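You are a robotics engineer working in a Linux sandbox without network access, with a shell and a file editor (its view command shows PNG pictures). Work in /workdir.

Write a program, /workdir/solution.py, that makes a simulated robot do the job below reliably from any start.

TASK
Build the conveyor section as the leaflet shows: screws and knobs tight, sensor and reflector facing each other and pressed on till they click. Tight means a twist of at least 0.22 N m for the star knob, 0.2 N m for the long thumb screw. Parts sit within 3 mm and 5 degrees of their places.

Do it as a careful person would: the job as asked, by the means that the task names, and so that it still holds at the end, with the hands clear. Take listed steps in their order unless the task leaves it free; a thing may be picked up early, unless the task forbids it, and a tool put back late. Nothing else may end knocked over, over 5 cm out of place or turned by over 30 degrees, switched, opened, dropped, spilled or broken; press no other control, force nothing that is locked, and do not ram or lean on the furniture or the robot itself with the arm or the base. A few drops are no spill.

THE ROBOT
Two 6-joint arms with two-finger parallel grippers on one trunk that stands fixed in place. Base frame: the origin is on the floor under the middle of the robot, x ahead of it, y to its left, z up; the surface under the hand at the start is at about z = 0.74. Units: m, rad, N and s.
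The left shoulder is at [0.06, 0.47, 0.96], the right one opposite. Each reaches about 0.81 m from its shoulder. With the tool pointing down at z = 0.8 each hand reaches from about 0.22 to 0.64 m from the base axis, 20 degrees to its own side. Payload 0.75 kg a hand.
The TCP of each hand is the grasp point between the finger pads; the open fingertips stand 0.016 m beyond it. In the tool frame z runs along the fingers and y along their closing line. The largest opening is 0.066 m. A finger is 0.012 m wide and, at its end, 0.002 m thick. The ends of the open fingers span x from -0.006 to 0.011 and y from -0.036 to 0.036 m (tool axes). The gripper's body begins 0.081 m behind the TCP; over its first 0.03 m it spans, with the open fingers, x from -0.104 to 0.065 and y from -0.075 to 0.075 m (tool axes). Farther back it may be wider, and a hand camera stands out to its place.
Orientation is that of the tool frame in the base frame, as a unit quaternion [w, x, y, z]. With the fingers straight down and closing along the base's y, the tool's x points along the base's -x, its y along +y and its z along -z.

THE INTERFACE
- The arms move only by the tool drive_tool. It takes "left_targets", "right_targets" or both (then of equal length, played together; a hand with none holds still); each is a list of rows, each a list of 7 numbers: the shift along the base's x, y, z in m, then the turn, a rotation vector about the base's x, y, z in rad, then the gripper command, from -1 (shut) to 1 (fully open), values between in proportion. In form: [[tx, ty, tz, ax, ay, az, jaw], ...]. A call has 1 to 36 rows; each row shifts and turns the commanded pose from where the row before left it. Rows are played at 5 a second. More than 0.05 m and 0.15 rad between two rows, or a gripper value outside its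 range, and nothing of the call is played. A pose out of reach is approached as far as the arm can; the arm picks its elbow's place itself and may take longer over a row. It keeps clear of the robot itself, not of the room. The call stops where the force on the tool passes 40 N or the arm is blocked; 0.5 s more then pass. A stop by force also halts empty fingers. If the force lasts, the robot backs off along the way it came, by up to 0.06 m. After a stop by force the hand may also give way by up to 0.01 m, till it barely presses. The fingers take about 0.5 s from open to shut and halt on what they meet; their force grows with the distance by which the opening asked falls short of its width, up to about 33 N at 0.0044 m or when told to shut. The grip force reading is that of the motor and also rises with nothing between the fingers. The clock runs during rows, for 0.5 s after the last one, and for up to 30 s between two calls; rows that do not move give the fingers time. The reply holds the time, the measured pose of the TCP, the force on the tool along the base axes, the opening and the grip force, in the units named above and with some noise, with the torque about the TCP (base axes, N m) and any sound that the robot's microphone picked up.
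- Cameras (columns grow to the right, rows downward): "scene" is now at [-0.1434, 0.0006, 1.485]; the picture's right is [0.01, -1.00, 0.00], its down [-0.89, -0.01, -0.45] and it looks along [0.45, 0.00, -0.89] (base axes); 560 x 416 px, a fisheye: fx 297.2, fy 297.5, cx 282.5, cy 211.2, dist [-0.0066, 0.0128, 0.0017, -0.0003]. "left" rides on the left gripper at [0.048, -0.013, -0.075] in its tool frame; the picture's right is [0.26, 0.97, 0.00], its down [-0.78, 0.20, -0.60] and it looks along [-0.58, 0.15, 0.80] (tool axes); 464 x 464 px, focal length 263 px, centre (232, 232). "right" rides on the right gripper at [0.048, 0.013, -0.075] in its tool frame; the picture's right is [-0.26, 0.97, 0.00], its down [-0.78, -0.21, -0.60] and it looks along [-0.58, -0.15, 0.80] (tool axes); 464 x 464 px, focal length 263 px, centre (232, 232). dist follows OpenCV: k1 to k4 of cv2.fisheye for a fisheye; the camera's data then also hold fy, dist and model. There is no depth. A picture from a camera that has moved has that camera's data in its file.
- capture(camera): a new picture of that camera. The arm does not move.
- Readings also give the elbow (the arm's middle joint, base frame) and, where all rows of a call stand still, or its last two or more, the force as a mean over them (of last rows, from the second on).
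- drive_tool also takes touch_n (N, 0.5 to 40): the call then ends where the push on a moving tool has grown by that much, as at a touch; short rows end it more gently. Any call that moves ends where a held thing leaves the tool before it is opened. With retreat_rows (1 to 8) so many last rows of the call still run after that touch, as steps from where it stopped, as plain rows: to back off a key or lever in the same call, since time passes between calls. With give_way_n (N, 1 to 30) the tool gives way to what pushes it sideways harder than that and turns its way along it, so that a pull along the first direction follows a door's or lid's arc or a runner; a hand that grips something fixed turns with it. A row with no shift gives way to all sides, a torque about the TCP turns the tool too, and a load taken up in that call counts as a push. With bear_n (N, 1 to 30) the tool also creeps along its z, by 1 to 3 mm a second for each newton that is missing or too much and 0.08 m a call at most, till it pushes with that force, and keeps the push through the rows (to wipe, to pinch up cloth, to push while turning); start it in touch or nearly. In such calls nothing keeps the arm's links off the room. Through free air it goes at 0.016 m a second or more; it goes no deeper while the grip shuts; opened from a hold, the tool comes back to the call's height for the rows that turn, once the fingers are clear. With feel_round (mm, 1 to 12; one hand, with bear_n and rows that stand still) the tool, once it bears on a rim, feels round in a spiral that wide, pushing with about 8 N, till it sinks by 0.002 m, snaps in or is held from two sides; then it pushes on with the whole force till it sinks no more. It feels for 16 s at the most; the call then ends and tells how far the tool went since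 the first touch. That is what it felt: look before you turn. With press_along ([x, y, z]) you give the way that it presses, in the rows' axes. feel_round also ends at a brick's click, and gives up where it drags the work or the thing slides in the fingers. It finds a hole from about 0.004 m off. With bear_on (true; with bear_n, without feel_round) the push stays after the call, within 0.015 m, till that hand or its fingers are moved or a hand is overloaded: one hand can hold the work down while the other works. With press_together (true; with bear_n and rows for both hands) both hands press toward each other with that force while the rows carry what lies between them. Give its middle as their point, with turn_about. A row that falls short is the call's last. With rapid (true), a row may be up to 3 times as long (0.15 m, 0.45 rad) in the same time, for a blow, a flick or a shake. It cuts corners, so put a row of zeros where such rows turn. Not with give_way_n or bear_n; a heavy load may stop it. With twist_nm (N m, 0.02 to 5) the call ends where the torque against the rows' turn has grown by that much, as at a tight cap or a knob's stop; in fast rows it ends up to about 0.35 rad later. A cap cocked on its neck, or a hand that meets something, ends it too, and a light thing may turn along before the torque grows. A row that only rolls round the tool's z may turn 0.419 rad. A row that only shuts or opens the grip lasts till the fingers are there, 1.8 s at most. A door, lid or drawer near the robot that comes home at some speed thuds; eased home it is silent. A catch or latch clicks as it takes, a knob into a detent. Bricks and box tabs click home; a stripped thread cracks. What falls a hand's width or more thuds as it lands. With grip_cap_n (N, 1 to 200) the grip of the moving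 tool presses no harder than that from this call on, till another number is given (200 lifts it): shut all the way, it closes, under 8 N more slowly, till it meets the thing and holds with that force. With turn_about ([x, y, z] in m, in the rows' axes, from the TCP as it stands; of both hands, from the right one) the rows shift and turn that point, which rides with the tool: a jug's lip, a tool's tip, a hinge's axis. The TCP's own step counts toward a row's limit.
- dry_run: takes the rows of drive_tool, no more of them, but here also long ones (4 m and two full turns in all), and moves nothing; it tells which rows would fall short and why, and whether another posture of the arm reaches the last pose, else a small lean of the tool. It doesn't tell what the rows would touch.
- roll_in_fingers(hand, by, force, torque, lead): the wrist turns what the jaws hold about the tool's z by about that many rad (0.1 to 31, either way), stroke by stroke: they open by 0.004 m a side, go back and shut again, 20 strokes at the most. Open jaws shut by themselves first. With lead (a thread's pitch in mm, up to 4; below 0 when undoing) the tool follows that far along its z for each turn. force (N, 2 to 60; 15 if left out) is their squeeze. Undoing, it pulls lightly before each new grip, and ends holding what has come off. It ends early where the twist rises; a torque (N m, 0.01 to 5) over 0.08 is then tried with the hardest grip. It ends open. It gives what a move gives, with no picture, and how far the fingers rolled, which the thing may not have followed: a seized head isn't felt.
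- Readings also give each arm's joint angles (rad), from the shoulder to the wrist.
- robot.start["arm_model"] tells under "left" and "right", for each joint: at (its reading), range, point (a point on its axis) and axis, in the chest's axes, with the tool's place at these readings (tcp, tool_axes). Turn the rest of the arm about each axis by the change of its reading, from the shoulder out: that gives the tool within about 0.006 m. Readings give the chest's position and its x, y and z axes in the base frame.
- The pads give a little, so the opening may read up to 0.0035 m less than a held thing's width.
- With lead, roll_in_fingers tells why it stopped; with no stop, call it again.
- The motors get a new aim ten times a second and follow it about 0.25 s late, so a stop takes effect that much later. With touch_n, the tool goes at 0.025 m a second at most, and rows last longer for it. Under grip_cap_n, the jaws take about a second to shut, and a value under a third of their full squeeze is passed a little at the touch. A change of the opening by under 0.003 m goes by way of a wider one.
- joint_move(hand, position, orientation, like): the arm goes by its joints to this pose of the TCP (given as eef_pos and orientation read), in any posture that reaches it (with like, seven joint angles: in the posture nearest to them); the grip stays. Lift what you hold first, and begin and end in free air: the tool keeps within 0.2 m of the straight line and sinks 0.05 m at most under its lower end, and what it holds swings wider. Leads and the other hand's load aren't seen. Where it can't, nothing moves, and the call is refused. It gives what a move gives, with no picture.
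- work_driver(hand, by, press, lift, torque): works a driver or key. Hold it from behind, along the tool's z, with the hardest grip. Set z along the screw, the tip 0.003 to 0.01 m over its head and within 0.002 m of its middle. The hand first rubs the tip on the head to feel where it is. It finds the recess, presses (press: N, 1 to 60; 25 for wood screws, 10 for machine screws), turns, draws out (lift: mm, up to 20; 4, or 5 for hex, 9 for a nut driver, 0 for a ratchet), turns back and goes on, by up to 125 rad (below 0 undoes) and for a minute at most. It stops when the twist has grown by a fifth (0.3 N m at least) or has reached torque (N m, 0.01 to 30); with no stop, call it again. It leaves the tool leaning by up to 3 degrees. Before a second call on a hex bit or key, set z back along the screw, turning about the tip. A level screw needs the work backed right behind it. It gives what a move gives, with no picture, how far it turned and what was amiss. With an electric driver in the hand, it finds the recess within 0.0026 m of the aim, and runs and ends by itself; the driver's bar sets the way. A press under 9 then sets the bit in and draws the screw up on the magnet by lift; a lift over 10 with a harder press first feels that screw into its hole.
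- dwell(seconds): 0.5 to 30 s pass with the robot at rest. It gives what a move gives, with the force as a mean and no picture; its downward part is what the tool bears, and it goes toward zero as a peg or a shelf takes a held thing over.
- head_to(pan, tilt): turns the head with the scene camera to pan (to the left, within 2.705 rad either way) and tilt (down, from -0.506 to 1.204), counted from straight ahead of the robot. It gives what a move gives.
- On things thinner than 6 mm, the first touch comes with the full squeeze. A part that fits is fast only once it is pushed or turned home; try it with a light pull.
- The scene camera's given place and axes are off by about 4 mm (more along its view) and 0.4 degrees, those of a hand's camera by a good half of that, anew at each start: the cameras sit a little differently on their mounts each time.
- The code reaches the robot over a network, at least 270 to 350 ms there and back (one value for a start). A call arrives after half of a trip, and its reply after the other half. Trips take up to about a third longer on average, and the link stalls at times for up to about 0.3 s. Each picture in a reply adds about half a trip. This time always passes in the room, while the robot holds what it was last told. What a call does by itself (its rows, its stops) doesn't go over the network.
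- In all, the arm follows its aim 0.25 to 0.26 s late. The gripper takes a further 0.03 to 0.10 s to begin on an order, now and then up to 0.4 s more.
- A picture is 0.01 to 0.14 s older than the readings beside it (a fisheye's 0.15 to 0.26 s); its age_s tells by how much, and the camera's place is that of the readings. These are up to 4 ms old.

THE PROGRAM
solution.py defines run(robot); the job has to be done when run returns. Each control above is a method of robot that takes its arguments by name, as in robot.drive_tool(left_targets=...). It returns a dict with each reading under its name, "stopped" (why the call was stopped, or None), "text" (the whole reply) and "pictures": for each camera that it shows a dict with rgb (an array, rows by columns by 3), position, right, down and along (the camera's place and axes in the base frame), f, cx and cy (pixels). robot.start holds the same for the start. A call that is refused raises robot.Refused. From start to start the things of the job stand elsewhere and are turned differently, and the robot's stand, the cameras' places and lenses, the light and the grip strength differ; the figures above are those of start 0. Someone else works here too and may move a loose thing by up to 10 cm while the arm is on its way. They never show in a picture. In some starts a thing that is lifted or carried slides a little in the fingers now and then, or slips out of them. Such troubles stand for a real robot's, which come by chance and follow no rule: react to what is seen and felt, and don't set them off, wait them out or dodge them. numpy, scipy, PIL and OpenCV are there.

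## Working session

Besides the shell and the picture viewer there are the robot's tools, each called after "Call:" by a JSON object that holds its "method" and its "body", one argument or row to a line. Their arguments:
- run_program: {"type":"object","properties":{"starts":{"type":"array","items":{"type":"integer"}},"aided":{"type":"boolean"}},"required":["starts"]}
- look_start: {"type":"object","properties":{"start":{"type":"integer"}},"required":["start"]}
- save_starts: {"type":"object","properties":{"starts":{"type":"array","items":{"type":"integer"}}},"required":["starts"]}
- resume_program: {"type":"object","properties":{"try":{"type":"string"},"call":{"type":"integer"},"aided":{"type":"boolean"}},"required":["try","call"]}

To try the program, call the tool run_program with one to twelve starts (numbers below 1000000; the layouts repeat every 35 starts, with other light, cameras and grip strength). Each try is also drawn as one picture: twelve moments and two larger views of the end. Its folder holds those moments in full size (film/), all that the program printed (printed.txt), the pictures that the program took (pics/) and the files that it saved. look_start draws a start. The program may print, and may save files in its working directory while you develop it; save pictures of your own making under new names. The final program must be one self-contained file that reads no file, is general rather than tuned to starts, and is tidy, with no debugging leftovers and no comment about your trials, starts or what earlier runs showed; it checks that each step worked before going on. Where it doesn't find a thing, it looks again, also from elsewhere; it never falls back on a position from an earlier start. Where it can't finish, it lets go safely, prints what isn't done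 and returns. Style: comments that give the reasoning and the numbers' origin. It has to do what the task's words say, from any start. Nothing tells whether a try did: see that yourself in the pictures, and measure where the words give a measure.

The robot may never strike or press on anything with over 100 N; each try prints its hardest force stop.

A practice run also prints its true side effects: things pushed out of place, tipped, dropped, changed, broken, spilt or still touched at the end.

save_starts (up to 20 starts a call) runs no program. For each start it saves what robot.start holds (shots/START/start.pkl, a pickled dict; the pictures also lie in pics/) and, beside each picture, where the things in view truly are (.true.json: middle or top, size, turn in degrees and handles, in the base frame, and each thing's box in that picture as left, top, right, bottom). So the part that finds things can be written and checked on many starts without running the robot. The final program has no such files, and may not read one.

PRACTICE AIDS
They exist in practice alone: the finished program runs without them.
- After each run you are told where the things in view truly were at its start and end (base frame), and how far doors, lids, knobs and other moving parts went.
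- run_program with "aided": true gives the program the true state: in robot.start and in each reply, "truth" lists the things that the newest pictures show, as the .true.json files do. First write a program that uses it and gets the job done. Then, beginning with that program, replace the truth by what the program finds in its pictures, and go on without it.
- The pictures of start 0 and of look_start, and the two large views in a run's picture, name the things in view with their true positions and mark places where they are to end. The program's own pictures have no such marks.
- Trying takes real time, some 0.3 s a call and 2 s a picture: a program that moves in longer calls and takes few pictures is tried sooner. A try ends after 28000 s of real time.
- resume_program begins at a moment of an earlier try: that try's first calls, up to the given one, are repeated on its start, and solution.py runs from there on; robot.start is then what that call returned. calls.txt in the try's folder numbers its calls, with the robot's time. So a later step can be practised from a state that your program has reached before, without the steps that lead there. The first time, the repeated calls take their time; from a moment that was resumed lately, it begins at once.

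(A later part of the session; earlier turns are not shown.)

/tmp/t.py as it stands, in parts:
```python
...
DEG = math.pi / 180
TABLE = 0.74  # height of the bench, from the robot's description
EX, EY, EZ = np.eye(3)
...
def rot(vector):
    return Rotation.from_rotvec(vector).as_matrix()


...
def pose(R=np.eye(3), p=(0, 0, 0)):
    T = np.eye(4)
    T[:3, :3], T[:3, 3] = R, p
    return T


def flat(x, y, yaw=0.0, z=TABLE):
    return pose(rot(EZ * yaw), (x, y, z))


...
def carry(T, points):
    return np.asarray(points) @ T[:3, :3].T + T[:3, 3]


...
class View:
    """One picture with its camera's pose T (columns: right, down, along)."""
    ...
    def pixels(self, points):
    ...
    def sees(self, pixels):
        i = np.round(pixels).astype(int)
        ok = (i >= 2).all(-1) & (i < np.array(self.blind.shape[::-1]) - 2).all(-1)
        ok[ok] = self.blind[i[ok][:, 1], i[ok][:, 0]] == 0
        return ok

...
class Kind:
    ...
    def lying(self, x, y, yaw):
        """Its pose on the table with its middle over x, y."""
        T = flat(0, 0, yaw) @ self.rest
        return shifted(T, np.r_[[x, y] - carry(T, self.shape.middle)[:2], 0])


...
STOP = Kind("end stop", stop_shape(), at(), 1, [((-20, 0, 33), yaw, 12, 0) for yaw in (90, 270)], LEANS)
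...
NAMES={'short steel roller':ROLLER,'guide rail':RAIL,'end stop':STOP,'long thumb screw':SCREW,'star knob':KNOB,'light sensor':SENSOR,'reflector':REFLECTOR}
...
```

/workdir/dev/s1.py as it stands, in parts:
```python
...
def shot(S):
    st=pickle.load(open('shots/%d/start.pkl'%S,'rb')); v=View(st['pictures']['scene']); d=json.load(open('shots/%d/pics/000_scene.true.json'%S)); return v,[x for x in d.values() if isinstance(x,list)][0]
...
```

```bash
cd /workdir; cat dev/dbg.py dev/x2.py dev/xl.py dev/x5.py dev/s1.py dev/s2.py dev/mont.py dev/crop.py
```

```text
# ======== development only
import pickle, os, time
np.set_printoptions(precision=2, suppress=True, linewidth=170)
LOGF=open('log.txt','w') if os.getcwd()!='/workdir' else None
def say(*a):
    s=' '.join(str(x) for x in a)
    if LOGF: LOGF.write(s+'\n'); LOGF.flush()
    else: print(s)
def mmdeg(d): return np.round(np.r_[d[:3]*1000,np.degrees(d[3:])],1)
def draw(view,items,sc=2,blind=True):
    im=cv2.resize(np.ascontiguousarray(view.rgb[...,::-1]),None,fx=sc,fy=sc,interpolation=cv2.INTER_CUBIC)
    if blind:
        cs,_=cv2.findContours(cv2.resize(view.blind,None,fx=sc,fy=sc,interpolation=cv2.INTER_NEAREST),cv2.RETR_LIST,cv2.CHAIN_APPROX_SIMPLE); cv2.drawContours(im,cs,-1,(255,0,255),1)
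    for (shape,T),col in zip(items,[(0,0,255),(0,255,0),(255,128,0),(0,255,255)]*9):
        for p in view.pixels(view.edges(shape,T)[0]): cv2.circle(im,tuple(np.round((p+0.5)*sc-0.5).astype(int).tolist()),1,col,-1)
    return im
def truth(rd,name): return [t for t in rd['truth'] if t['name']==name]
def keep(view,**kw):
    d=dict(rgb=view.rgb,T=view.T.copy(),focal=view.focal,centre=view.centre,fisheye=view.fisheye,blind=view.blind.copy(),**{k:getattr(view,k) for k in ('told_joints','side','width','tool') if hasattr(view,k)}); d.update(kw); return d
def unkeep(d):
    T=d['T']; v=View(dict(rgb=d['rgb'],f=d['focal'][0],fy=d['focal'][1],cx=d['centre'][0]+.5,cy=d['centre'][1]+.5,dist=d['fisheye'],right=T[:3,0],down=T[:3,1],along=T[:3,2],position=T[:3,3]))
    v.blind=d['blind'].copy()
    for k in ('told_joints','side','width','tool'):
        if k in d: setattr(v,k,d[k])
    return v
SAVE=[]; NPIC=[0]
def note(self,what,view,found,thing):
    ref=self.frame if thing is None else thing.T; shape=FRAME if thing is None else thing.shape; NPIC[0]+=1
    say('%6.1f'%self.last['t'],'p%d'%NPIC[0],what,getattr(view,'side','scene'),'score %.2f n %d'%(found.score,found.count),None if found.T is None else mmdeg(gap(found.T,ref)))
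    if LOGF:
        os.makedirs('v',exist_ok=True)
        cv2.imwrite('v/%03d.jpg'%NPIC[0],draw(view,[(shape,ref if found.T is None else found.T)]),[1,88])
        pickle.dump(keep(view,what=what,found=found.T,ref=ref,rgb=cv2.imencode('.png',view.rgb)[1],blind=cv2.imencode('.png',view.blind)[1],screens=[(SHAPES.index(s),T) for s,T in view.screens]),open('v/%03d.pkl'%NPIC[0],'wb'))
Rig.note=note
KINDS=[v for v in list(globals().values()) if isinstance(v,Kind)]; SHAPES=[FRAME]+[k.shape for k in KINDS]
def loadv(f):
    d=pickle.load(open(f,'rb')); d['rgb']=cv2.imdecode(d['rgb'],-1); d['blind']=cv2.imdecode(d['blind'],-1); v=unkeep(d); v.screens=[(SHAPES[i],T) for i,T in d['screens']]; return v,d
class Counted:
    def __init__(s,robot,n=0): s.r=robot; s.n=n; s.start=robot.start
    def __getattr__(s,name):
        def f(**kw):
            s.n+=1
            o=getattr(s.r,name)(**kw)
            if name!='capture':
                with open('replies.txt','a') as g: g.write('#%d %s %s\n%s\n'%(s.n,name,{k:(v if 'targets' not in k else len(v)) for k,v in kw.items()},o['text']))
            return o
        return f
class Pk(pickle.Pickler):
    def persistent_id(s,o):
        if isinstance(o,Counted): return ('robot',0)
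        if isinstance(o,Kind): return ('kind',o.name)
        if isinstance(o,Shape) and any(o is x for x in SHAPES): return ('shape',[k.name for k in KINDS if k.shape is o][0] if o is not FRAME else 'frame')
        if isinstance(o,type) and o.__name__ in globals() and globals()[o.__name__] is o and o.__module__ not in('builtins',) and 'scipy' not in o.__module__ and 'functools' not in o.__module__: return ('class',o.__name__)
def checkpoint(job,tag=''):
    n=job.rig.robot.n
    with open('ck%d.pkl'%n,'wb') as f: Pk(f).dump(job)
    say('== checkpoint',n,tag,'t=%.0f'%job.rig.last['t'])
def restore(path,robot):
    class Up(pickle.Unpickler):
        def persistent_load(s,p):
            K={k.name:k for k in KINDS}
            return robot if p[0]=='robot' else K[p[1]] if p[0]=='kind' else globals()[p[1]] if p[0]=='class' else FRAME if p[1]=='frame' else K[p[1]].shape
    return Up(open(path,'rb')).load()
NAMES={'short steel roller':ROLLER,'guide rail':RAIL,'end stop':STOP,'long thumb screw':SCREW,'star knob':KNOB,'light sensor':SENSOR,'reflector':REFLECTOR}
def truth_things(tr):
    out=[]
    for t in tr:
        if t['name'] in NAMES:
            k=NAMES[t['name']]; T=k.lying(*t['centre'][:2],t['yaw']*DEG)
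            if k is ROLLER: T[2,3]=t['centre'][2]
            out.append(Thing(k,T))
    return out
RESUME=None
def set_down(b,thing,goals,arms):
    for _ in range(2):
        arm=min(arms,key=lambda a:norm(a.shoulder-thing.centre)); b.use(arm)
        if b.inspect(arm,thing): break
    cost,arm,grasp,width=b.plan(thing,goals,arms); say('plan',cost,arm.side,mmdeg(gap(grasp,pose(DOWN))))
    b.use(arm); b.pick(arm,thing,grasp,width)
    goal=b.best_pose(arm,goals,inv(arm.held),width,b.solids(thing),0.03)[1]
    b.carry_over(arm,thing,goal,0.01); b.see_held(arm,thing)
    b.lower(arm,goal@inv(arm.held)); thing.T=goal; b.let_go(arm,width)
def pull(b,arm,u,step):
    rig=b.rig; site=np.array([u,-WALL_Y,48])*MM; b.use(arm); opts=[]
    # quasi-static prediction
    F=rig.frame; Fs=[F]
    for k in range(10):
        r=carry(F,site)[:2]-F[:2,3]; n=np.array([-r[1],r[0]]); f=np.linalg.solve(np.eye(2)+np.outer(n,n)/0.165**2,np.array(step)/10)
        F=nudged(F,np.r_[f,0,0,0,n@f/0.165**2]); Fs.append(F)
    for yaw in (0,180):
        for lean in LEANS:
            R=rot(EZ*yaw*DEG)@DOWN@rot(EY*lean*DEG); G=pose(R,site-R@PAD); c=[strain(arm,raised(X@G,up)) for X in (Fs[0],Fs[-1]) for up in (0,0.04)]
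            if None not in c and hand_clearance(Fs[0]@G,0.04,b.solids())>0.002: opts.append((max(c),G))
    G=min(opts,key=lambda o:o[0])[1]; arm.jaw=0.25
    arm.travel(raised(Fs[0]@G,0.045),CLEAR); sight_frame(rig,b.look(arm)); arm.settle(raised(Fs[0]@G,0.045),0.002); arm.move(Fs[0]@G,0.06); say('  grip',arm.grip(0))
    extra=np.zeros(6)
    for X in Fs[2::2]+[Fs[-1]]*3:
        goal=X@G; q=inverse(arm.shoulder,goal); st=arm.follow([q+extra],free=False); extra=extra+0.8*(q-arm.joints())*[1,1,1,0.5,0.5,0]
        say('  pull',st,mmdeg(gap(arm.tool(),goal)),arm.reading('wrist_force'),extra*1000,arm.width())
    arm.follow([arm.joints()],free=False); say('  relax',mmdeg(gap(arm.tool(),goal)),arm.reading('wrist_force'))
    F=Fs[-1]; F=shifted(F,np.r_[gap(arm.tool(),goal)[:2],0]); b.let_go(arm,0.03,0.05); rig.frame_moved(0.006,0.04,F)
    arm.jaw=1; arm.travel(viewpoint(arm,carry(F,(0,0,0.04)),0.26),CLEAR); sight_frame(rig,b.look(arm)); say('  frame',rig.frame[:2,3],np.degrees(heading(rig.frame)),'predicted',F[:2,3],np.degrees(heading(F)))
def run(robot):
    robot=Counted(robot); rig=Rig(robot); b=Bench(rig); L,R=rig.arms['left'],rig.arms['right']; st=robot.start
    t=truth(st,'conveyor frame')[0]; rig.frame_moved(0.006,0.02,flat(t['centre'][0],t['centre'][1],t['yaw']*DEG)); b.things=truth_things(st['truth'])
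    for a in (L,R): a.reset_aim(); park(a)
    robot.head_to(pan=0.0,tilt=0.85)
    for a in (R,L): b.use(a); calibrate(rig,a)
    checkpoint(b,'calibrated')
    for k,thing in enumerate([t for t in b.things if t.kind is RAIL]):
        set_down(b,thing,[RAIL.lying(0.45,0.56+0.06*k,y) for y in (0,math.pi)],[L]); checkpoint(b,'rail parked')
    pull(b,L,-123,(-0.06,0.0)); checkpoint(b)
    pull(b,R,112,(-0.13,0.005)); checkpoint(b)
    pull(b,L,-123,(-0.095,0.0)); checkpoint(b)
def short(st): return None if not st else st[:70]
def fetch(b,thing,seats,arms):
    for k in range(3):
        try: return fetch1(b,thing,seats,arms)
        except Trouble as e: say('TROUBLE',e); b.busy.held=None; b.busy.grip(OPEN); b.busy.reset_aim()
def fetch1(b,thing,seats,arms):
    rig=b.rig
    arm=min(arms,key=lambda a:norm(a.shoulder-thing.centre)); b.use(arm)
    if not b.inspect(arm,thing): b.inspect(arm,thing,0.03)
    t0=time.process_time(); p=b.plan(thing,[rig.frame@s for s in seats],arms); say('plan',thing.kind.name,p and (round(p[0],2),p[1].side),'cpu %.1f'%(time.process_time()-t0))
    cost,arm,grasp,width=p
    b.use(arm); b.pick(arm,thing,grasp,width)
    goal=b.best_pose(arm,[rig.frame@s for s in seats],inv(arm.held),width,b.solids(thing),0.03)[1]
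    return arm,inv(rig.frame)@goal,width
def align(b,arm,thing,seat,rise,first=True):
    rig=b.rig
    if first: b.carry_over(arm,thing,rig.frame@seat,rise)
    for k in range(4):
        view=b.see_held(arm,thing); F=sight_frame(rig,view)
        if F is None: F=rig.frame
        goal=F@seat@inv(arm.held); e=gap(F@seat,arm.tool()@arm.held); say('  align',mmdeg(e),'lean %.0f'%np.degrees(angle_between(goal[:3,2],-EZ)))
        if k and norm(e[:2])<0.6*MM: break
        arm.settle(raised(goal,rise),0.4*MM)
    return goal
def check(b,arm,thing,seat):
    rig=b.rig; view=b.look(arm,thing); thing.T=rig.frame@seat; view.screens.append((thing.shape,thing.T)); F=sight_frame(rig,view)
    if F is None: F=rig.frame
    thing.T=F@seat; f=fit(view,thing.shape,thing.T,spread(3,3)); rig.note('seated '+thing.kind.name,view,f,thing); thing.seat=seat
    return inv(F)@f.T

def tell(o):
    keepl=[l for l in o['text'].split('\n') if not l.startswith(('t:','left_','right_','chest','head'))]
    say('   >>',' | '.join(keepl)[:700])
def still(arm,n=1): return [[0]*6+[arm.jaw]]*n
def begin(robot,run,call):
    robot=Counted(robot,call); b=restore('/workdir/runs/%s/ck%d.pkl'%(run,call),robot); b.rig.last=robot.start
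    return b,b.rig,b.rig.arms['left'],b.rig.arms['right']
def of(b,kind): return [t for t in b.things if t.kind is kind]
def roll(arm,to,step=0.42,**options):
    d=to-arm.offset[5]-arm.aim[5]; n=max(1,math.ceil(abs(d)/step)); z=forward(arm.told_shoulder,arm.aim)[0][:3,2]
    arm.aim=arm.aim+np.eye(6)[5]*d
    return arm.play([[0,0,0,*(z*d/n).tolist(),arm.jaw]]*n,rapid=True,**options)
def tz(arm): return round(float(arm.reading('ft_torque')@arm.tool()[:3,2]),2)
def tighten(b,arm,thing,X,width,height,nm,strokes=10):
    rig=b.rig; P=carry(rig.frame@X,(0,0,height))+EZ*0.010
    for k in range(strokes):
        arm.grip(width+0.012); roll(arm,-2.85)
        G=pose(rot(EZ*heading(arm.tool()))@np.diag([1.,-1,-1]),P); arm.reset_aim(); arm.settle(G,1.2*MM,2); e0=gap(arm.tool(),G)
        w=arm.grip(0); q0=arm.joints()[5]; t0=tz(arm)
        arm.follow([inverse(arm.shoulder,raised(arm.tool(),-0.002))],free=False)
        st=roll(arm,2.85,twist_nm=nm); d=arm.joints()[5]-q0; P=P-EZ*1.25*MM*d/2/math.pi
        say('%.0f stroke'%rig.last['t'],k,mmdeg(e0)[:5],'w %.1f %.1f'%(w/MM,arm.width()/MM),'turned %.2f'%d,'tz',t0,tz(arm),mmdeg(gap(arm.tool(),G))[:5],arm.reading('wrist_force'),st)
        if st:
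            tell(rig.last)
            for j in range(4):
                st=roll(arm,arm.aim[5]+arm.offset[5]+0.04); say('   more',st,'lead %.3f'%(arm.aim[5]-arm.told_joints()[5]),'q %.3f'%arm.joints()[5],tz(arm)); tell(rig.last)
            arm.reset_aim(); arm.grip(width+0.012); break
        arm.grip(width+0.012); X=check(b,arm,thing,X); say('     z',X[:3,3]*1000,np.degrees(X[:2,2]))
    X=check(b,arm,thing,X); say('     z',X[:3,3]*1000,np.degrees(X[:2,2]))
    arm.move(raised(arm.tool(),0.04)); arm.reset_aim(); return X
PATTERN=[(0,0),(0,0)]+[(r*math.cos(a),r*math.sin(a)) for r,n in ((1.2,5),(2.2,7)) for a in np.arange(n)*2*math.pi/n]
def insert(b,arm,goal,seat,within=1.5*MM):
    k=0; z=gap(arm.tool(),goal)[2]; step=0.005
    while k<len(PATTERN):
        G=shifted(goal,np.r_[np.array(PATTERN[k])*MM,max(z-step,-0.004)])
        arm.follow([inverse(arm.shoulder,G)],free=False); e=gap(arm.tool(),goal)
        say('   ins',k,mmdeg(e),arm.reading('wrist_force'))
        if e[2]<within and z-e[2]<0.001: return True
        if z-e[2]<0.0015 and e[2]>within: k+=1
        z=e[2]
    return False
def align(b,arm,thing,seat,rise,first=True):
    rig=b.rig
    b.carry_over(arm,thing,rig.frame@seat,rise+0.004)
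    for k in range(2):
        view=b.see_held(arm,thing); F=sight_frame(rig,view)
        if F is None: F=rig.frame
        goal=F@seat@inv(arm.held); e=gap(F@seat,arm.tool()@arm.held); say('  align',mmdeg(e),'lean %.0f'%np.degrees(angle_between(goal[:3,2],-EZ)))
        arm.settle(raised(goal,rise+0.002-0.002*k),0.7*MM,2)
    return goal
def peck(b,arm,goal,entry,rim_first=False):
    g=np.arange(-4,4.1,0.25)*MM; P=np.stack(np.meshgrid(g,g),-1).reshape(-1,2); odds=np.exp(-0.5*(P**2).sum(1)/(1.2*MM)**2); bias=np.zeros(2); rim=None
    for k in range(20):
        aim=np.array([0.0035,0]) if rim_first and k==0 else P[np.argmax(odds)]
        G=shifted(goal,np.r_[aim+bias,entry])
        arm.follow([inverse(arm.shoulder,raised(G,z*MM)) for z in (4,4,2,0,-2.5,-5)],free=False); e=gap(arm.tool(),goal); bias+=0.4*(aim-e[:2])
        say('   peck',k,aim*1000,mmdeg(e),arm.reading('wrist_force'))
        if e[2]<entry-0.0035 or (rim is not None and e[2]<rim-0.001): return shifted(goal,np.r_[e[:2],0])
        rim=e[2]; odds*=1-0.85*np.exp(-0.5*((P-e[:2])**2).sum(1)/(0.7*MM)**2)
def run(robot):
    b,rig,L,R=begin(robot,'017_start0',362); rig.robot.n=361; of(b,SCREW)[0].seat=at(HOLE_X,-HOLE_Y,41)
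    thing=of(b,RAIL)[0]
    arm,seat,width=fetch(b,thing,spins(at(STUD,-WALL_Y,WALL_TOP),EZ,(0,180)),[L]); goal=align(b,arm,thing,seat,0.037)
    goal=peck(b,arm,goal,0.034); arm.move(raised(goal,-0.003),0.03,free=False); say(mmdeg(gap(arm.tool(),goal))); assert gap(arm.tool(),goal)[2]<0.003
    arm.reset_aim(); b.let_go(arm,width); X=check(b,arm,thing,seat); checkpoint(b,'rail on')
    thing=of(b,SENSOR)[0]
    arm,seat,width=fetch(b,thing,[at(SENSOR_PIN,-WALL_Y,78,rot(EZ*90*DEG))],[R]); goal=align(b,arm,thing,seat,0.015); checkpoint(b,'sensor over')
    goal=peck(b,arm,goal,0.012)
    for z in (3,0,-4,-8,-12,-16,-20):
        st=arm.follow([inverse(arm.shoulder,raised(goal,z*MM))],free=False); say(z,mmdeg(gap(arm.tool(),goal)),arm.reading('wrist_force'),st,[k for k in rig.last if not k.startswith(('left','right'))]); tell(rig.last)
        if 'click' in rig.last['text']: break
    arm.reset_aim(); T=arm.tool(); arm.follow([inverse(arm.shoulder,raised(T,0.004))],free=False); say('pull',mmdeg(gap(arm.tool(),T)),arm.reading('wrist_force')); tell(rig.last)
    arm.reset_aim(); b.let_go(arm,width); X=check(b,arm,thing,seat); checkpoint(b,'sensor on')
    thing=of(b,KNOB)[0]; seats=[at(STUD+k,-WALL_Y,78)@s for k in (-50,) for s in spins(pose(),EZ,range(0,360,12))]
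    arm,seat,width=fetch(b,thing,seats,[R]); goal=align(b,arm,thing,seat,0.012); arm.move(raised(goal,-0.003),0.03,free=False); arm.reset_aim(); b.let_go(arm,width); X=check(b,arm,thing,seat); checkpoint(b,'knob handed')
import json,sys
def shot(S):
    st=pickle.load(open('shots/%d/start.pkl'%S,'rb')); v=View(st['pictures']['scene']); d=json.load(open('shots/%d/pics/000_scene.true.json'%S)); return v,[x for x in d.values() if isinstance(x,list)][0]
def top(v,cell=0.004):
    xs=np.arange(0.9,0.2,-cell); ys=np.arange(0.8,-0.8,-cell); P=np.stack([*np.meshgrid(xs,ys,indexing='ij'),np.full((len(xs),len(ys)),TABLE)],-1)
    return cv2.remap(v.rgb,v.pixels(P).astype(np.float32),None,cv2.INTER_LINEAR)
if __name__=='__main__':
    ims=[top(shot(S)[0])[...,::-1].copy() for S in map(int,sys.argv[1:])]
    for im,S in zip(ims,sys.argv[1:]): cv2.putText(im,S,(3,14),0,0.5,(0,255,255),1)
    cv2.imwrite('dev/m.png',np.vstack([np.hstack(ims[i:i+3]) for i in range(0,len(ims),3)]))
exec(open('dev/s1.py').read().split("if __name__")[0])
CELL=0.003
XS,YS=np.arange(0.18,0.92,CELL),np.arange(-0.85,0.85,CELL)
GRID=np.stack([*np.meshgrid(XS,YS,indexing='ij'),np.full((len(XS),len(YS)),TABLE)],-1)
def blur(a,s): return cv2.GaussianBlur(a.astype(np.float32),(0,0),s)
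def colours(rgb):
    r,g,b=np.moveaxis(np.log(rgb.astype(np.float32)+10),-1,0)
    return np.stack([(r+g+b)/3,(g+b)/2-r,g-b],-1)
def smooth_fill(C,mask,s):
    k=4; small=cv2.resize(np.dstack([C*mask[...,None],mask]).astype(np.float32),None,fx=1/k,fy=1/k,interpolation=cv2.INTER_AREA)
    t=blur(small,s/k)+0.03*blur(small,3*s/k)+1e-4*small.mean((0,1))
    return cv2.resize(t[...,:3]/t[...,3:],C.shape[1::-1])
def cover(rgb,seen,s):
    C=blur(colours(rgb),0.6); ref=np.percentile(C[seen][:,1],85); bare=seen&(C[...,1]>ref-0.12)&(np.abs(C[...,2]-np.median(C[seen&(C[...,1]>ref-0.12)][:,2]))<0.15)
    for _ in range(8):
        bg=smooth_fill(C,cv2.erode(bare.astype(np.uint8),np.ones((3,3)))>0,s); D=C-bg
        odd=np.max([-D[...,1]/0.2,D[...,0]/0.45,-D[...,0]/0.8,np.abs(D[...,2])/0.25],0); bare=seen&(odd<0.4)
    return D,odd,bg
if __name__=='__main__':
    ims=[]
    for S in map(int,sys.argv[1:]):
        v=shot(S)[0]; px=v.pixels(GRID); rgb=cv2.remap(v.rgb,px.astype(np.float32),None,cv2.INTER_LINEAR); seen=v.sees(px)
        D,odd,bg=cover(rgb,seen,8); im=cv2.resize((odd.clip(0,1)*255).astype(np.uint8)[::-1,::-1],None,fx=0.7,fy=0.7,interpolation=cv2.INTER_AREA); ims.append(im)
    cv2.imwrite('dev/m.png',np.vstack([np.hstack(ims[i:i+3]) for i in range(0,len(ims),3)]))
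import sys,cv2,numpy as np,os
# usage: mont.py cols scale rot files...
cols=int(sys.argv[1]); sc=float(sys.argv[2]); rot=int(sys.argv[3]); fs=sys.argv[4:]
ims=[]
for f in fs:
    im=cv2.imread(f)
    if rot: im=im[::-1,::-1].copy()
    im=cv2.resize(im,None,fx=sc,fy=sc,interpolation=cv2.INTER_CUBIC if sc>1 else cv2.INTER_AREA)
    cv2.putText(im,os.path.basename(f)[:-4],(3,14),0,0.5,(0,255,255),1)
    ims.append(im)
H=max(i.shape[0] for i in ims); W=max(i.shape[1] for i in ims)
ims=[cv2.copyMakeBorder(i,0,H-i.shape[0],0,W-i.shape[1],0) for i in ims]
while len(ims)%cols: ims.append(np.zeros_like(ims[0]))
cv2.imwrite('/workdir/dev/m.png',np.vstack([np.hstack(ims[i:i+cols]) for i in range(0,len(ims),cols)]))
import sys,cv2,numpy as np
# crop.py file x0 y0 w h scale [file ...]  draws pixel ticks
a=sys.argv[1:]; ims=[]
while a:
    f,x0,y0,w,h,sc=a[0],*map(int,a[1:6]); a=a[6:]
    im=cv2.imread(f)[y0:y0+h,x0:x0+w]
    im=cv2.resize(im,None,fx=sc,fy=sc,interpolation=cv2.INTER_CUBIC)
    for x in range((x0+19)//20*20,x0+w,20):
        X=int((x-x0+0.5)*sc); cv2.line(im,(X,0),(X,8),(0,255,255),1); (sc>1 or x%40==0) and cv2.putText(im,str(x),(X-12,20),0,0.4,(0,255,255),1)
        for y in range((y0+19)//20*20,y0+h,20): cv2.circle(im,(X,int((y-y0+0.5)*sc)),1,(0,0,255),-1)
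    for y in range((y0+19)//20*20,y0+h,20):
        Y=int((y-y0+0.5)*sc); cv2.line(im,(0,Y),(8,Y),(0,255,255),1); cv2.putText(im,str(y),(10,Y+4),0,0.4,(0,255,255),1)
    ims.append(im)
H=max(i.shape[0] for i in ims)
cv2.imwrite('/workdir/dev/m.png',np.hstack([cv2.copyMakeBorder(i,0,H-i.shape[0],0,4,0) for i in ims]))
```

View /workdir/dev/m.png

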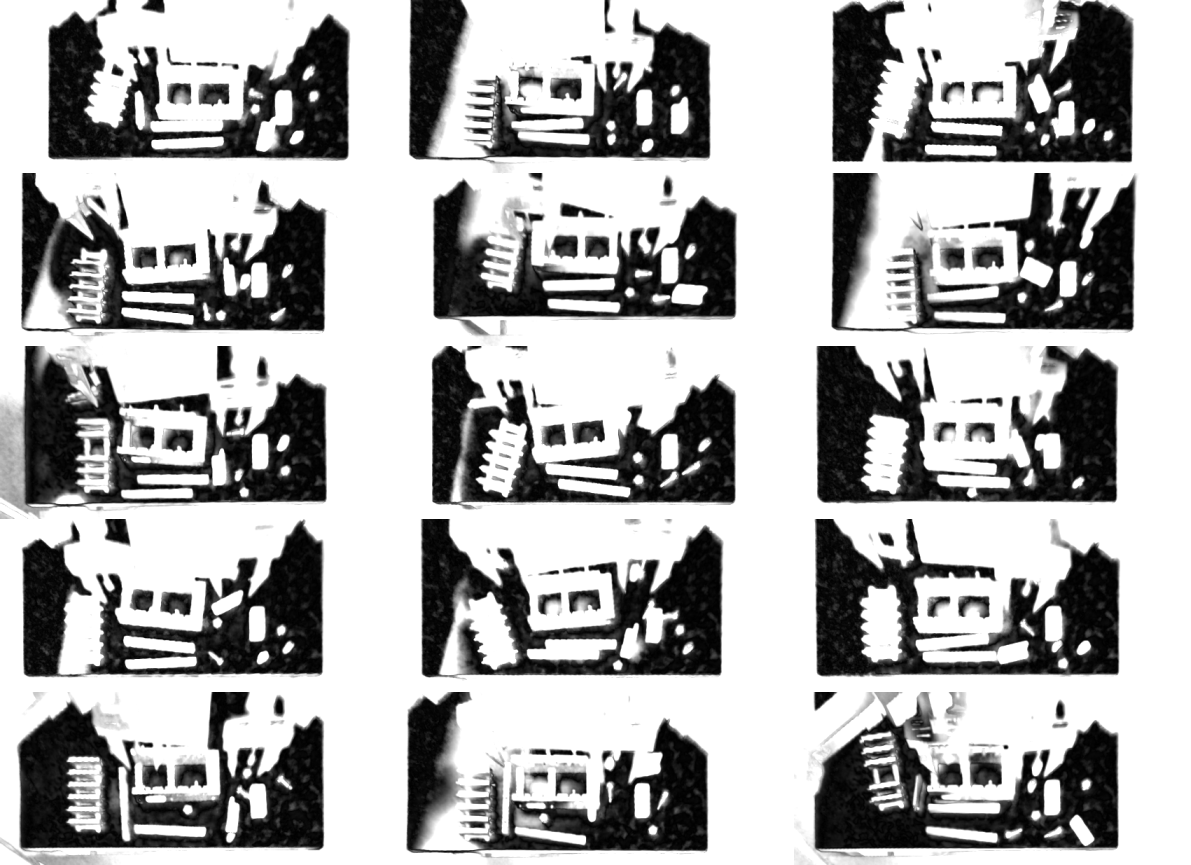

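```bash
cd /workdir; ls runs; ls runs/017_start0 runs/017_start0/pics | head -30; python3 - <<'E'
import cv2,numpy as np
ims=[cv2.resize(cv2.imread('shots/%d/pics/000_scene.png'%s)[60:250,80:500],None,fx=2,fy=2,interpolation=cv2.INTER_CUBIC) for s in (1,9,27,33)]
cv2.imwrite('dev/m.png',np.vstack([np.hstack(ims[:2]),np.hstack(ims[2:])]))
E
python3 -c "
import json; d=json.load(open('/workdir/shots/1/pics/000_scene.true.json'))
for t in [x for x in d.values() if isinstance(x,list)][0]: print({k:v for k,v in t.items() if k in('name','centre','size','yaw')})"
```

```text
002_start1
004_start0
005_start0
006_start0
007_start0
007_start1
007_start3
007_start7
008_start0
008_start16
008_start3
009_start10
009_start5
010_start0
010_start12
010_start3
011_start0
012_start0
013_start0
014_start0
015_start0
016_start0
017_start0
018_start0
019_start0
020_start0
021_start0
022_start0
runs/017_start0:
calls.txt
ck362.pkl
film
film.png
log.txt
pics
printed.txt
replies.txt
solution.py
v

runs/017_start0/pics:
382_right.json
382_right.png
384_right.json
384_right.png
386_right.json
386_right.png
395_right.json
395_right.png
399_right.json
399_right.png
402_right.json
402_right.png
408_right.json
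408_right.png
412_right.json
412_right.png
417_left.json
{'name': 'conveyor frame', 'centre': [0.5, -0.008, 0.785], 'size': [0.346, 0.176, 0.09], 'yaw': -90.0}
{'name': 'short steel roller', 'centre': [0.417, 0.394, 0.762], 'size': [0.156, 0.028, 0.028], 'yaw': -104.0}
{'name': 'short steel roller', 'centre': [0.465, 0.382, 0.762], 'size': [0.156, 0.028, 0.028], 'yaw': -104.0}
{'name': 'short steel roller', 'centre': [0.514, 0.37, 0.762], 'size': [0.156, 0.028, 0.028], 'yaw': -104.0}
{'name': 'short steel roller', 'centre': [0.563, 0.359, 0.762], 'size': [0.156, 0.028, 0.028], 'yaw': -104.0}
{'name': 'short steel roller', 'centre': [0.441, 0.246, 0.754], 'size': [0.156, 0.028, 0.028], 'yaw': 2.0}
{'name': 'short steel roller', 'centre': [0.66, 0.335, 0.762], 'size': [0.156, 0.028, 0.028], 'yaw': -104.0}
{'name': 'guide rail', 'centre': [0.303, 0.044, 0.751], 'size': [0.292, 0.022, 0.022], 'yaw': -87.0}
{'name': 'guide rail', 'centre': [0.376, 0.048, 0.751], 'size': [0.292, 0.022, 0.022], 'yaw': 91.0}
{'name': 'end stop', 'centre': [0.336, -0.284, 0.762], 'size': [0.04, 0.112, 0.044], 'yaw': 77.0}
{'name': 'star knob', 'centre': [0.443, -0.24, 0.752], 'size': [0.036, 0.036, 0.025], 'yaw': 116.0}
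{'name': 'star knob', 'centre': [0.499, -0.485, 0.752], 'size': [0.036, 0.036, 0.025], 'yaw': -4.0}
{'name': 'long thumb screw', 'centre': [0.597, -0.336, 0.75], 'size': [0.026, 0.026, 0.071], 'yaw': 26.0}
{'name': 'long thumb screw', 'centre': [0.511, -0.251, 0.749], 'size': [0.026, 0.026, 0.071], 'yaw': 167.0}
{'name': 'light sensor', 'centre': [0.595, -0.461, 0.76], 'size': [0.024, 0.02, 0.04], 'yaw': 125.0}
{'name': 'reflector', 'centre': [0.324, -0.41, 0.76], 'size': [0.024, 0.02, 0.04], 'yaw': -9.0}
```

View /workdir/dev/m.png

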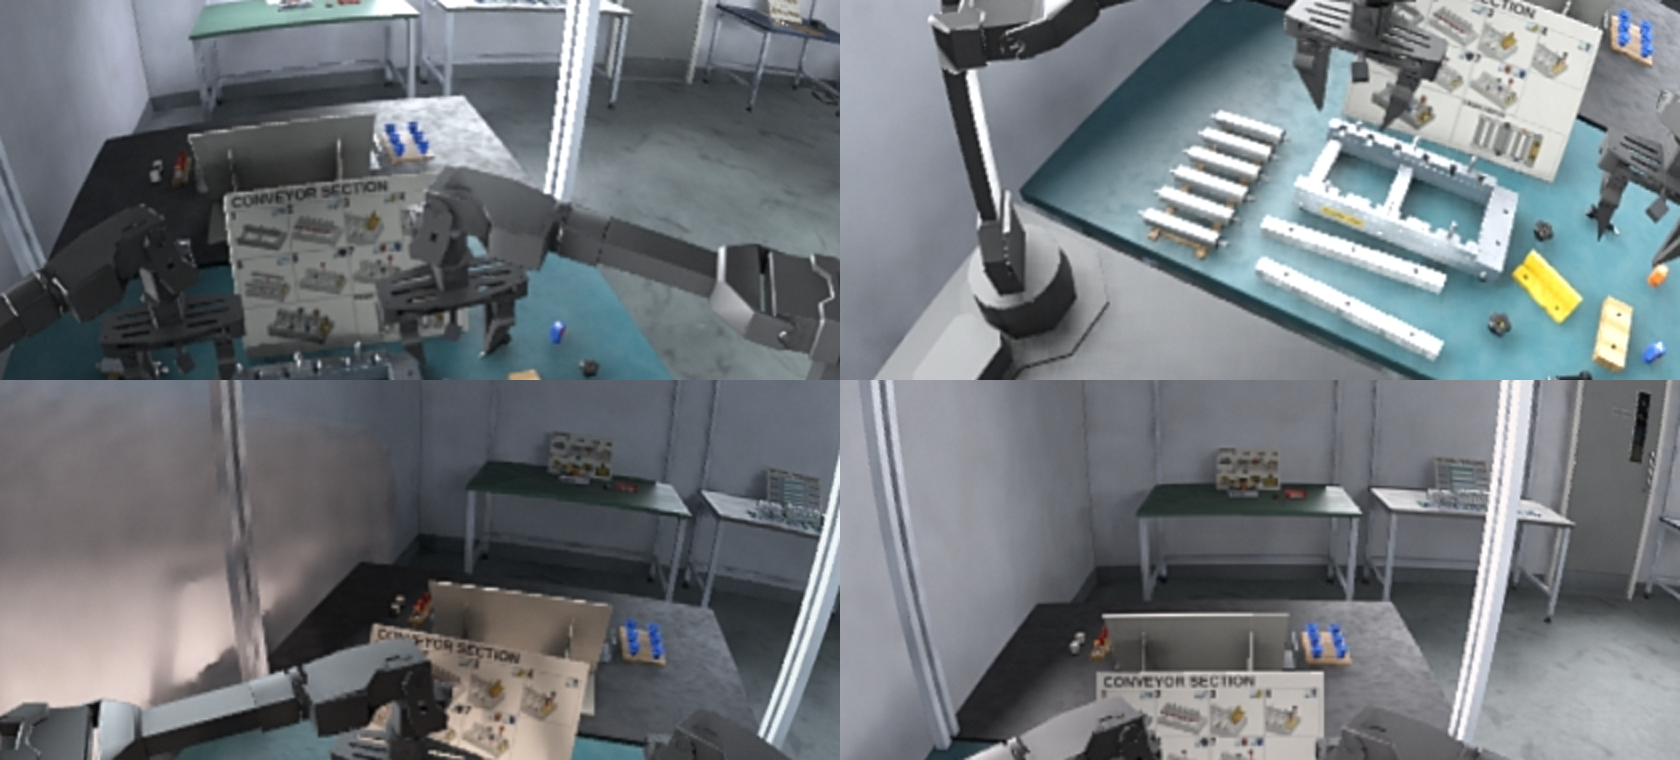

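```bash
cd /workdir; ls runs/*/pics/*scene.png | head -20; f=$(ls runs/010_start3/pics/*scene.png | tail -1); python3 dev/crop.py $f 110 90 360 220 4
```

```text
runs/002_start1/pics/000_scene.png
runs/004_start0/pics/000_scene.png
runs/004_start0/pics/026_scene.png
runs/005_start0/pics/000_scene.png
runs/006_start0/pics/000_scene.png
runs/006_start0/pics/012_scene.png
runs/006_start0/pics/020_scene.png
runs/006_start0/pics/028_scene.png
runs/007_start0/pics/000_scene.png
runs/007_start0/pics/005_scene.png
runs/007_start1/pics/000_scene.png
runs/007_start1/pics/005_scene.png
runs/007_start3/pics/000_scene.png
runs/007_start3/pics/005_scene.png
runs/007_start7/pics/000_scene.png
runs/007_start7/pics/005_scene.png
runs/008_start0/pics/000_scene.png
runs/008_start16/pics/000_scene.png
runs/008_start16/pics/011_scene.png
runs/008_start16/pics/013_scene.png
```

View /workdir/dev/m.png

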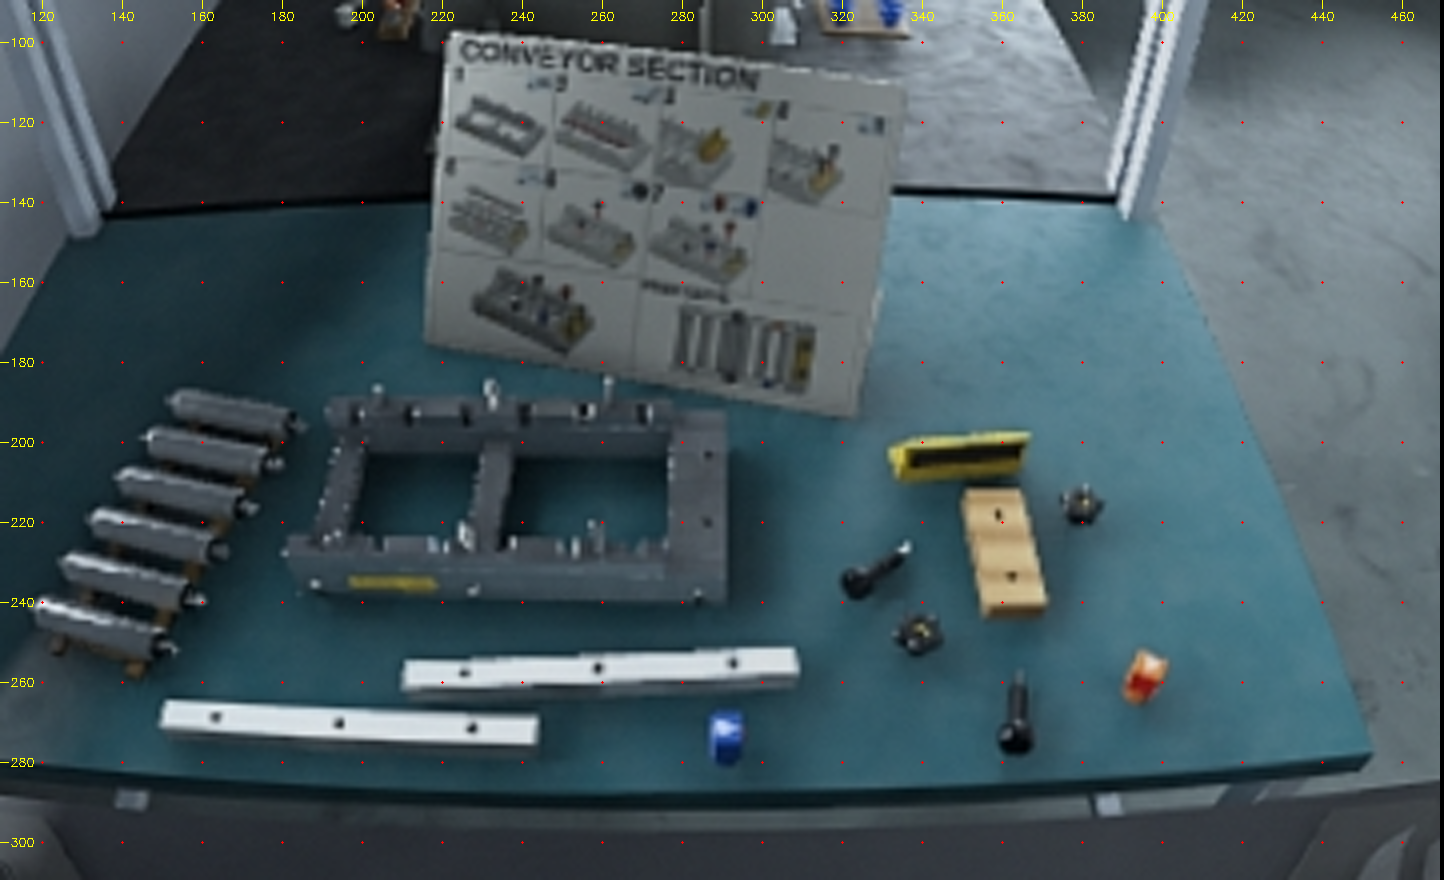

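```bash
cd /workdir; cat > dev/s3.py <<'E'
import json,glob
from scipy.optimize import least_squares
def pic(f):
    d=json.load(open(f[:-4]+'.json')); d=d.get('camera',d); d['rgb']=cv2.imread(f)[...,::-1].copy(); return View(d)
f=sorted(glob.glob('runs/010_start3/pics/*scene.png'))[-1]; print(open(f[:-4]+'.json').read()[:400])
v=pic(f)
px=np.array([(222,97),(336,110),(324,194),(215.5,175)])
for z0 in (0,0.005):
  def r(p):
    x,y,yaw,lean,w,h=p; T=flat(x,y,yaw,TABLE+z0)@pose(rot(EY*lean)); return (v.pixels(carry(T,[(0,w,h),(0,-w,h),(0,-w,0),(0,w,0)]))-px).ravel()
  s=least_squares(r,[0.7,0,0,0.3,0.2,0.3]); print(s.x*[1000,1000,57.3,57.3,2000,1000],s.fun)
px=np.array([(350,211.5),(365,211.5),(371,240),(355,240.5),(355,243.7),(371,243.2)])
def r(p):
    x,y,yaw,l,w,h=p; T=flat(x,y,yaw); return (v.pixels(carry(T,[(l,w,h),(l,-w,h),(-l,-w,h),(-l,w,h),(-l,w,0),(-l,-w,0)]))-px).ravel()
s=least_squares(r,[0.5,-0.3,0,0.06,0.025,0.03]); print(s.x*[1000,1000,57.3,2000,2000,1000],s.fun)
E
cat src/p*.py dev/dbg.py dev/s3.py > /tmp/t.py; python3 /tmp/t.py; grep -o "screw block[^;]*;" -r runs/*/printed.txt runs/*/calls.txt | head -3; grep -l "block" -r shots/0 start0 pics 2>/dev/null | head; ls pics | head
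```

```text
{"position": [-0.128, -0.0, 1.5029], "right": [-0.0009, -1.0, 0.0], "down": [-0.7516, 0.0007, -0.6596], "along": [0.6596, -0.0006, -0.7516], "f": 297.2, "cx": 282.5, "cy": 211.2, "fy": 297.5, "dist": [-0.0066, 0.0128, 0.0017, -0.0003], "model": "fisheye", "age_s": 0.189}
[674.71  54.06 -14.11  29.74 423.02 303.39] [-0.06  0.1   0.53 -0.02 -0.51 -0.27  0.02  0.2 ]
[669.45  53.7  -14.11  29.74 420.25 301.4 ] [-0.06  0.1   0.53 -0.02 -0.51 -0.27  0.02  0.2 ]
[ 463.33 -258.31    0.02  121.24   53.55   15.58] [-0.04  0.02 -0.03 -0.    0.57  0.27  0.48  0.09 -0.46 -0.26 -0.55 -0.11]
```

```bash
cd /workdir; cat > dev/s4.py <<'E'
exec(open('dev/s1.py').read().split("if __name__")[0])
def colours(rgb):
    r,g,b=np.moveaxis(np.log(rgb.astype(np.float32)+10),-1,0)
    return np.stack([(r+g+b)/3,r-g,g-b],-1)
out={}
for S in range(35):
    v,tr=shot(S); C=colours(v.rgb)
    def samp(P):
        px=v.pixels(P); ok=v.sees(px); i=np.round(px[ok]).astype(int); return C[i[:,1],i[:,0]]
    P=np.array([(x,y,TABLE) for x in np.arange(0.33,0.5,0.01) for y in np.arange(-0.45,-0.2,0.01)]); b=np.median(samp(P),0); out.setdefault('bench',[]).append(b)
    for t in tr:
        c=np.array(t['centre']); 
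        if t['name'] not in NAMES: continue
        if t['name']=='end stop': c=carry(STOP.lying(*c[:2],t['yaw']*DEG),(-0.018,0,0.04))
        s=samp(c+np.array([(x,y,0) for x in (-0.004,0,0.004) for y in (-0.004,0,0.004)]))
        if len(s): out.setdefault(t['name'],[]).append(np.median(s,0)-b)
for k,a in out.items(): print('%-20s'%k,len(a),*[np.percentile(np.array(a)[:,j],[0,10,50,90,100]) for j in range(3)])
E
cat src/p*.py dev/dbg.py dev/s4.py > /tmp/t.py; python3 /tmp/t.py
```

```text
bench                35 [4.56 4.66 4.74 4.9  5.07] [-0.48 -0.45 -0.37 -0.3  -0.26] [-0.17 -0.15 -0.09 -0.03  0.02]
short steel roller   210 [-0.97 -0.27  0.39  0.8   0.85] [0.17 0.26 0.33 0.41 0.44] [-0.03  0.01  0.05  0.12  0.17]
guide rail           70 [-0.28  0.5   0.68  0.78  0.92] [0.27 0.31 0.36 0.41 0.45] [0.02 0.05 0.09 0.12 0.17]
end stop             35 [-1.44 -0.42  0.32  0.51  0.63] [0.1  0.31 0.4  0.53 0.58] [0.06 0.25 0.68 1.08 1.68]
star knob            70 [-0.87 -0.65 -0.5  -0.26 -0.07] [0.1  0.26 0.33 0.38 0.46] [-0.01  0.01  0.05  0.13  0.3 ]
long thumb screw     70 [-1.88 -1.15 -0.65 -0.08  0.22] [-0.07  0.05  0.17  0.29  0.5 ] [-0.1  -0.04 -0.    0.03  0.31]
light sensor         35 [-0.84 -0.48 -0.11  0.36  0.63] [-0.36 -0.25 -0.04  0.3   0.7 ] [-0.59 -0.55 -0.43 -0.21  0.08]
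reflector            35 [-0.89 -0.65 -0.11  0.59  0.67] [0.26 0.49 0.87 1.46 1.98] [0.08 0.15 0.46 0.81 1.12]
```

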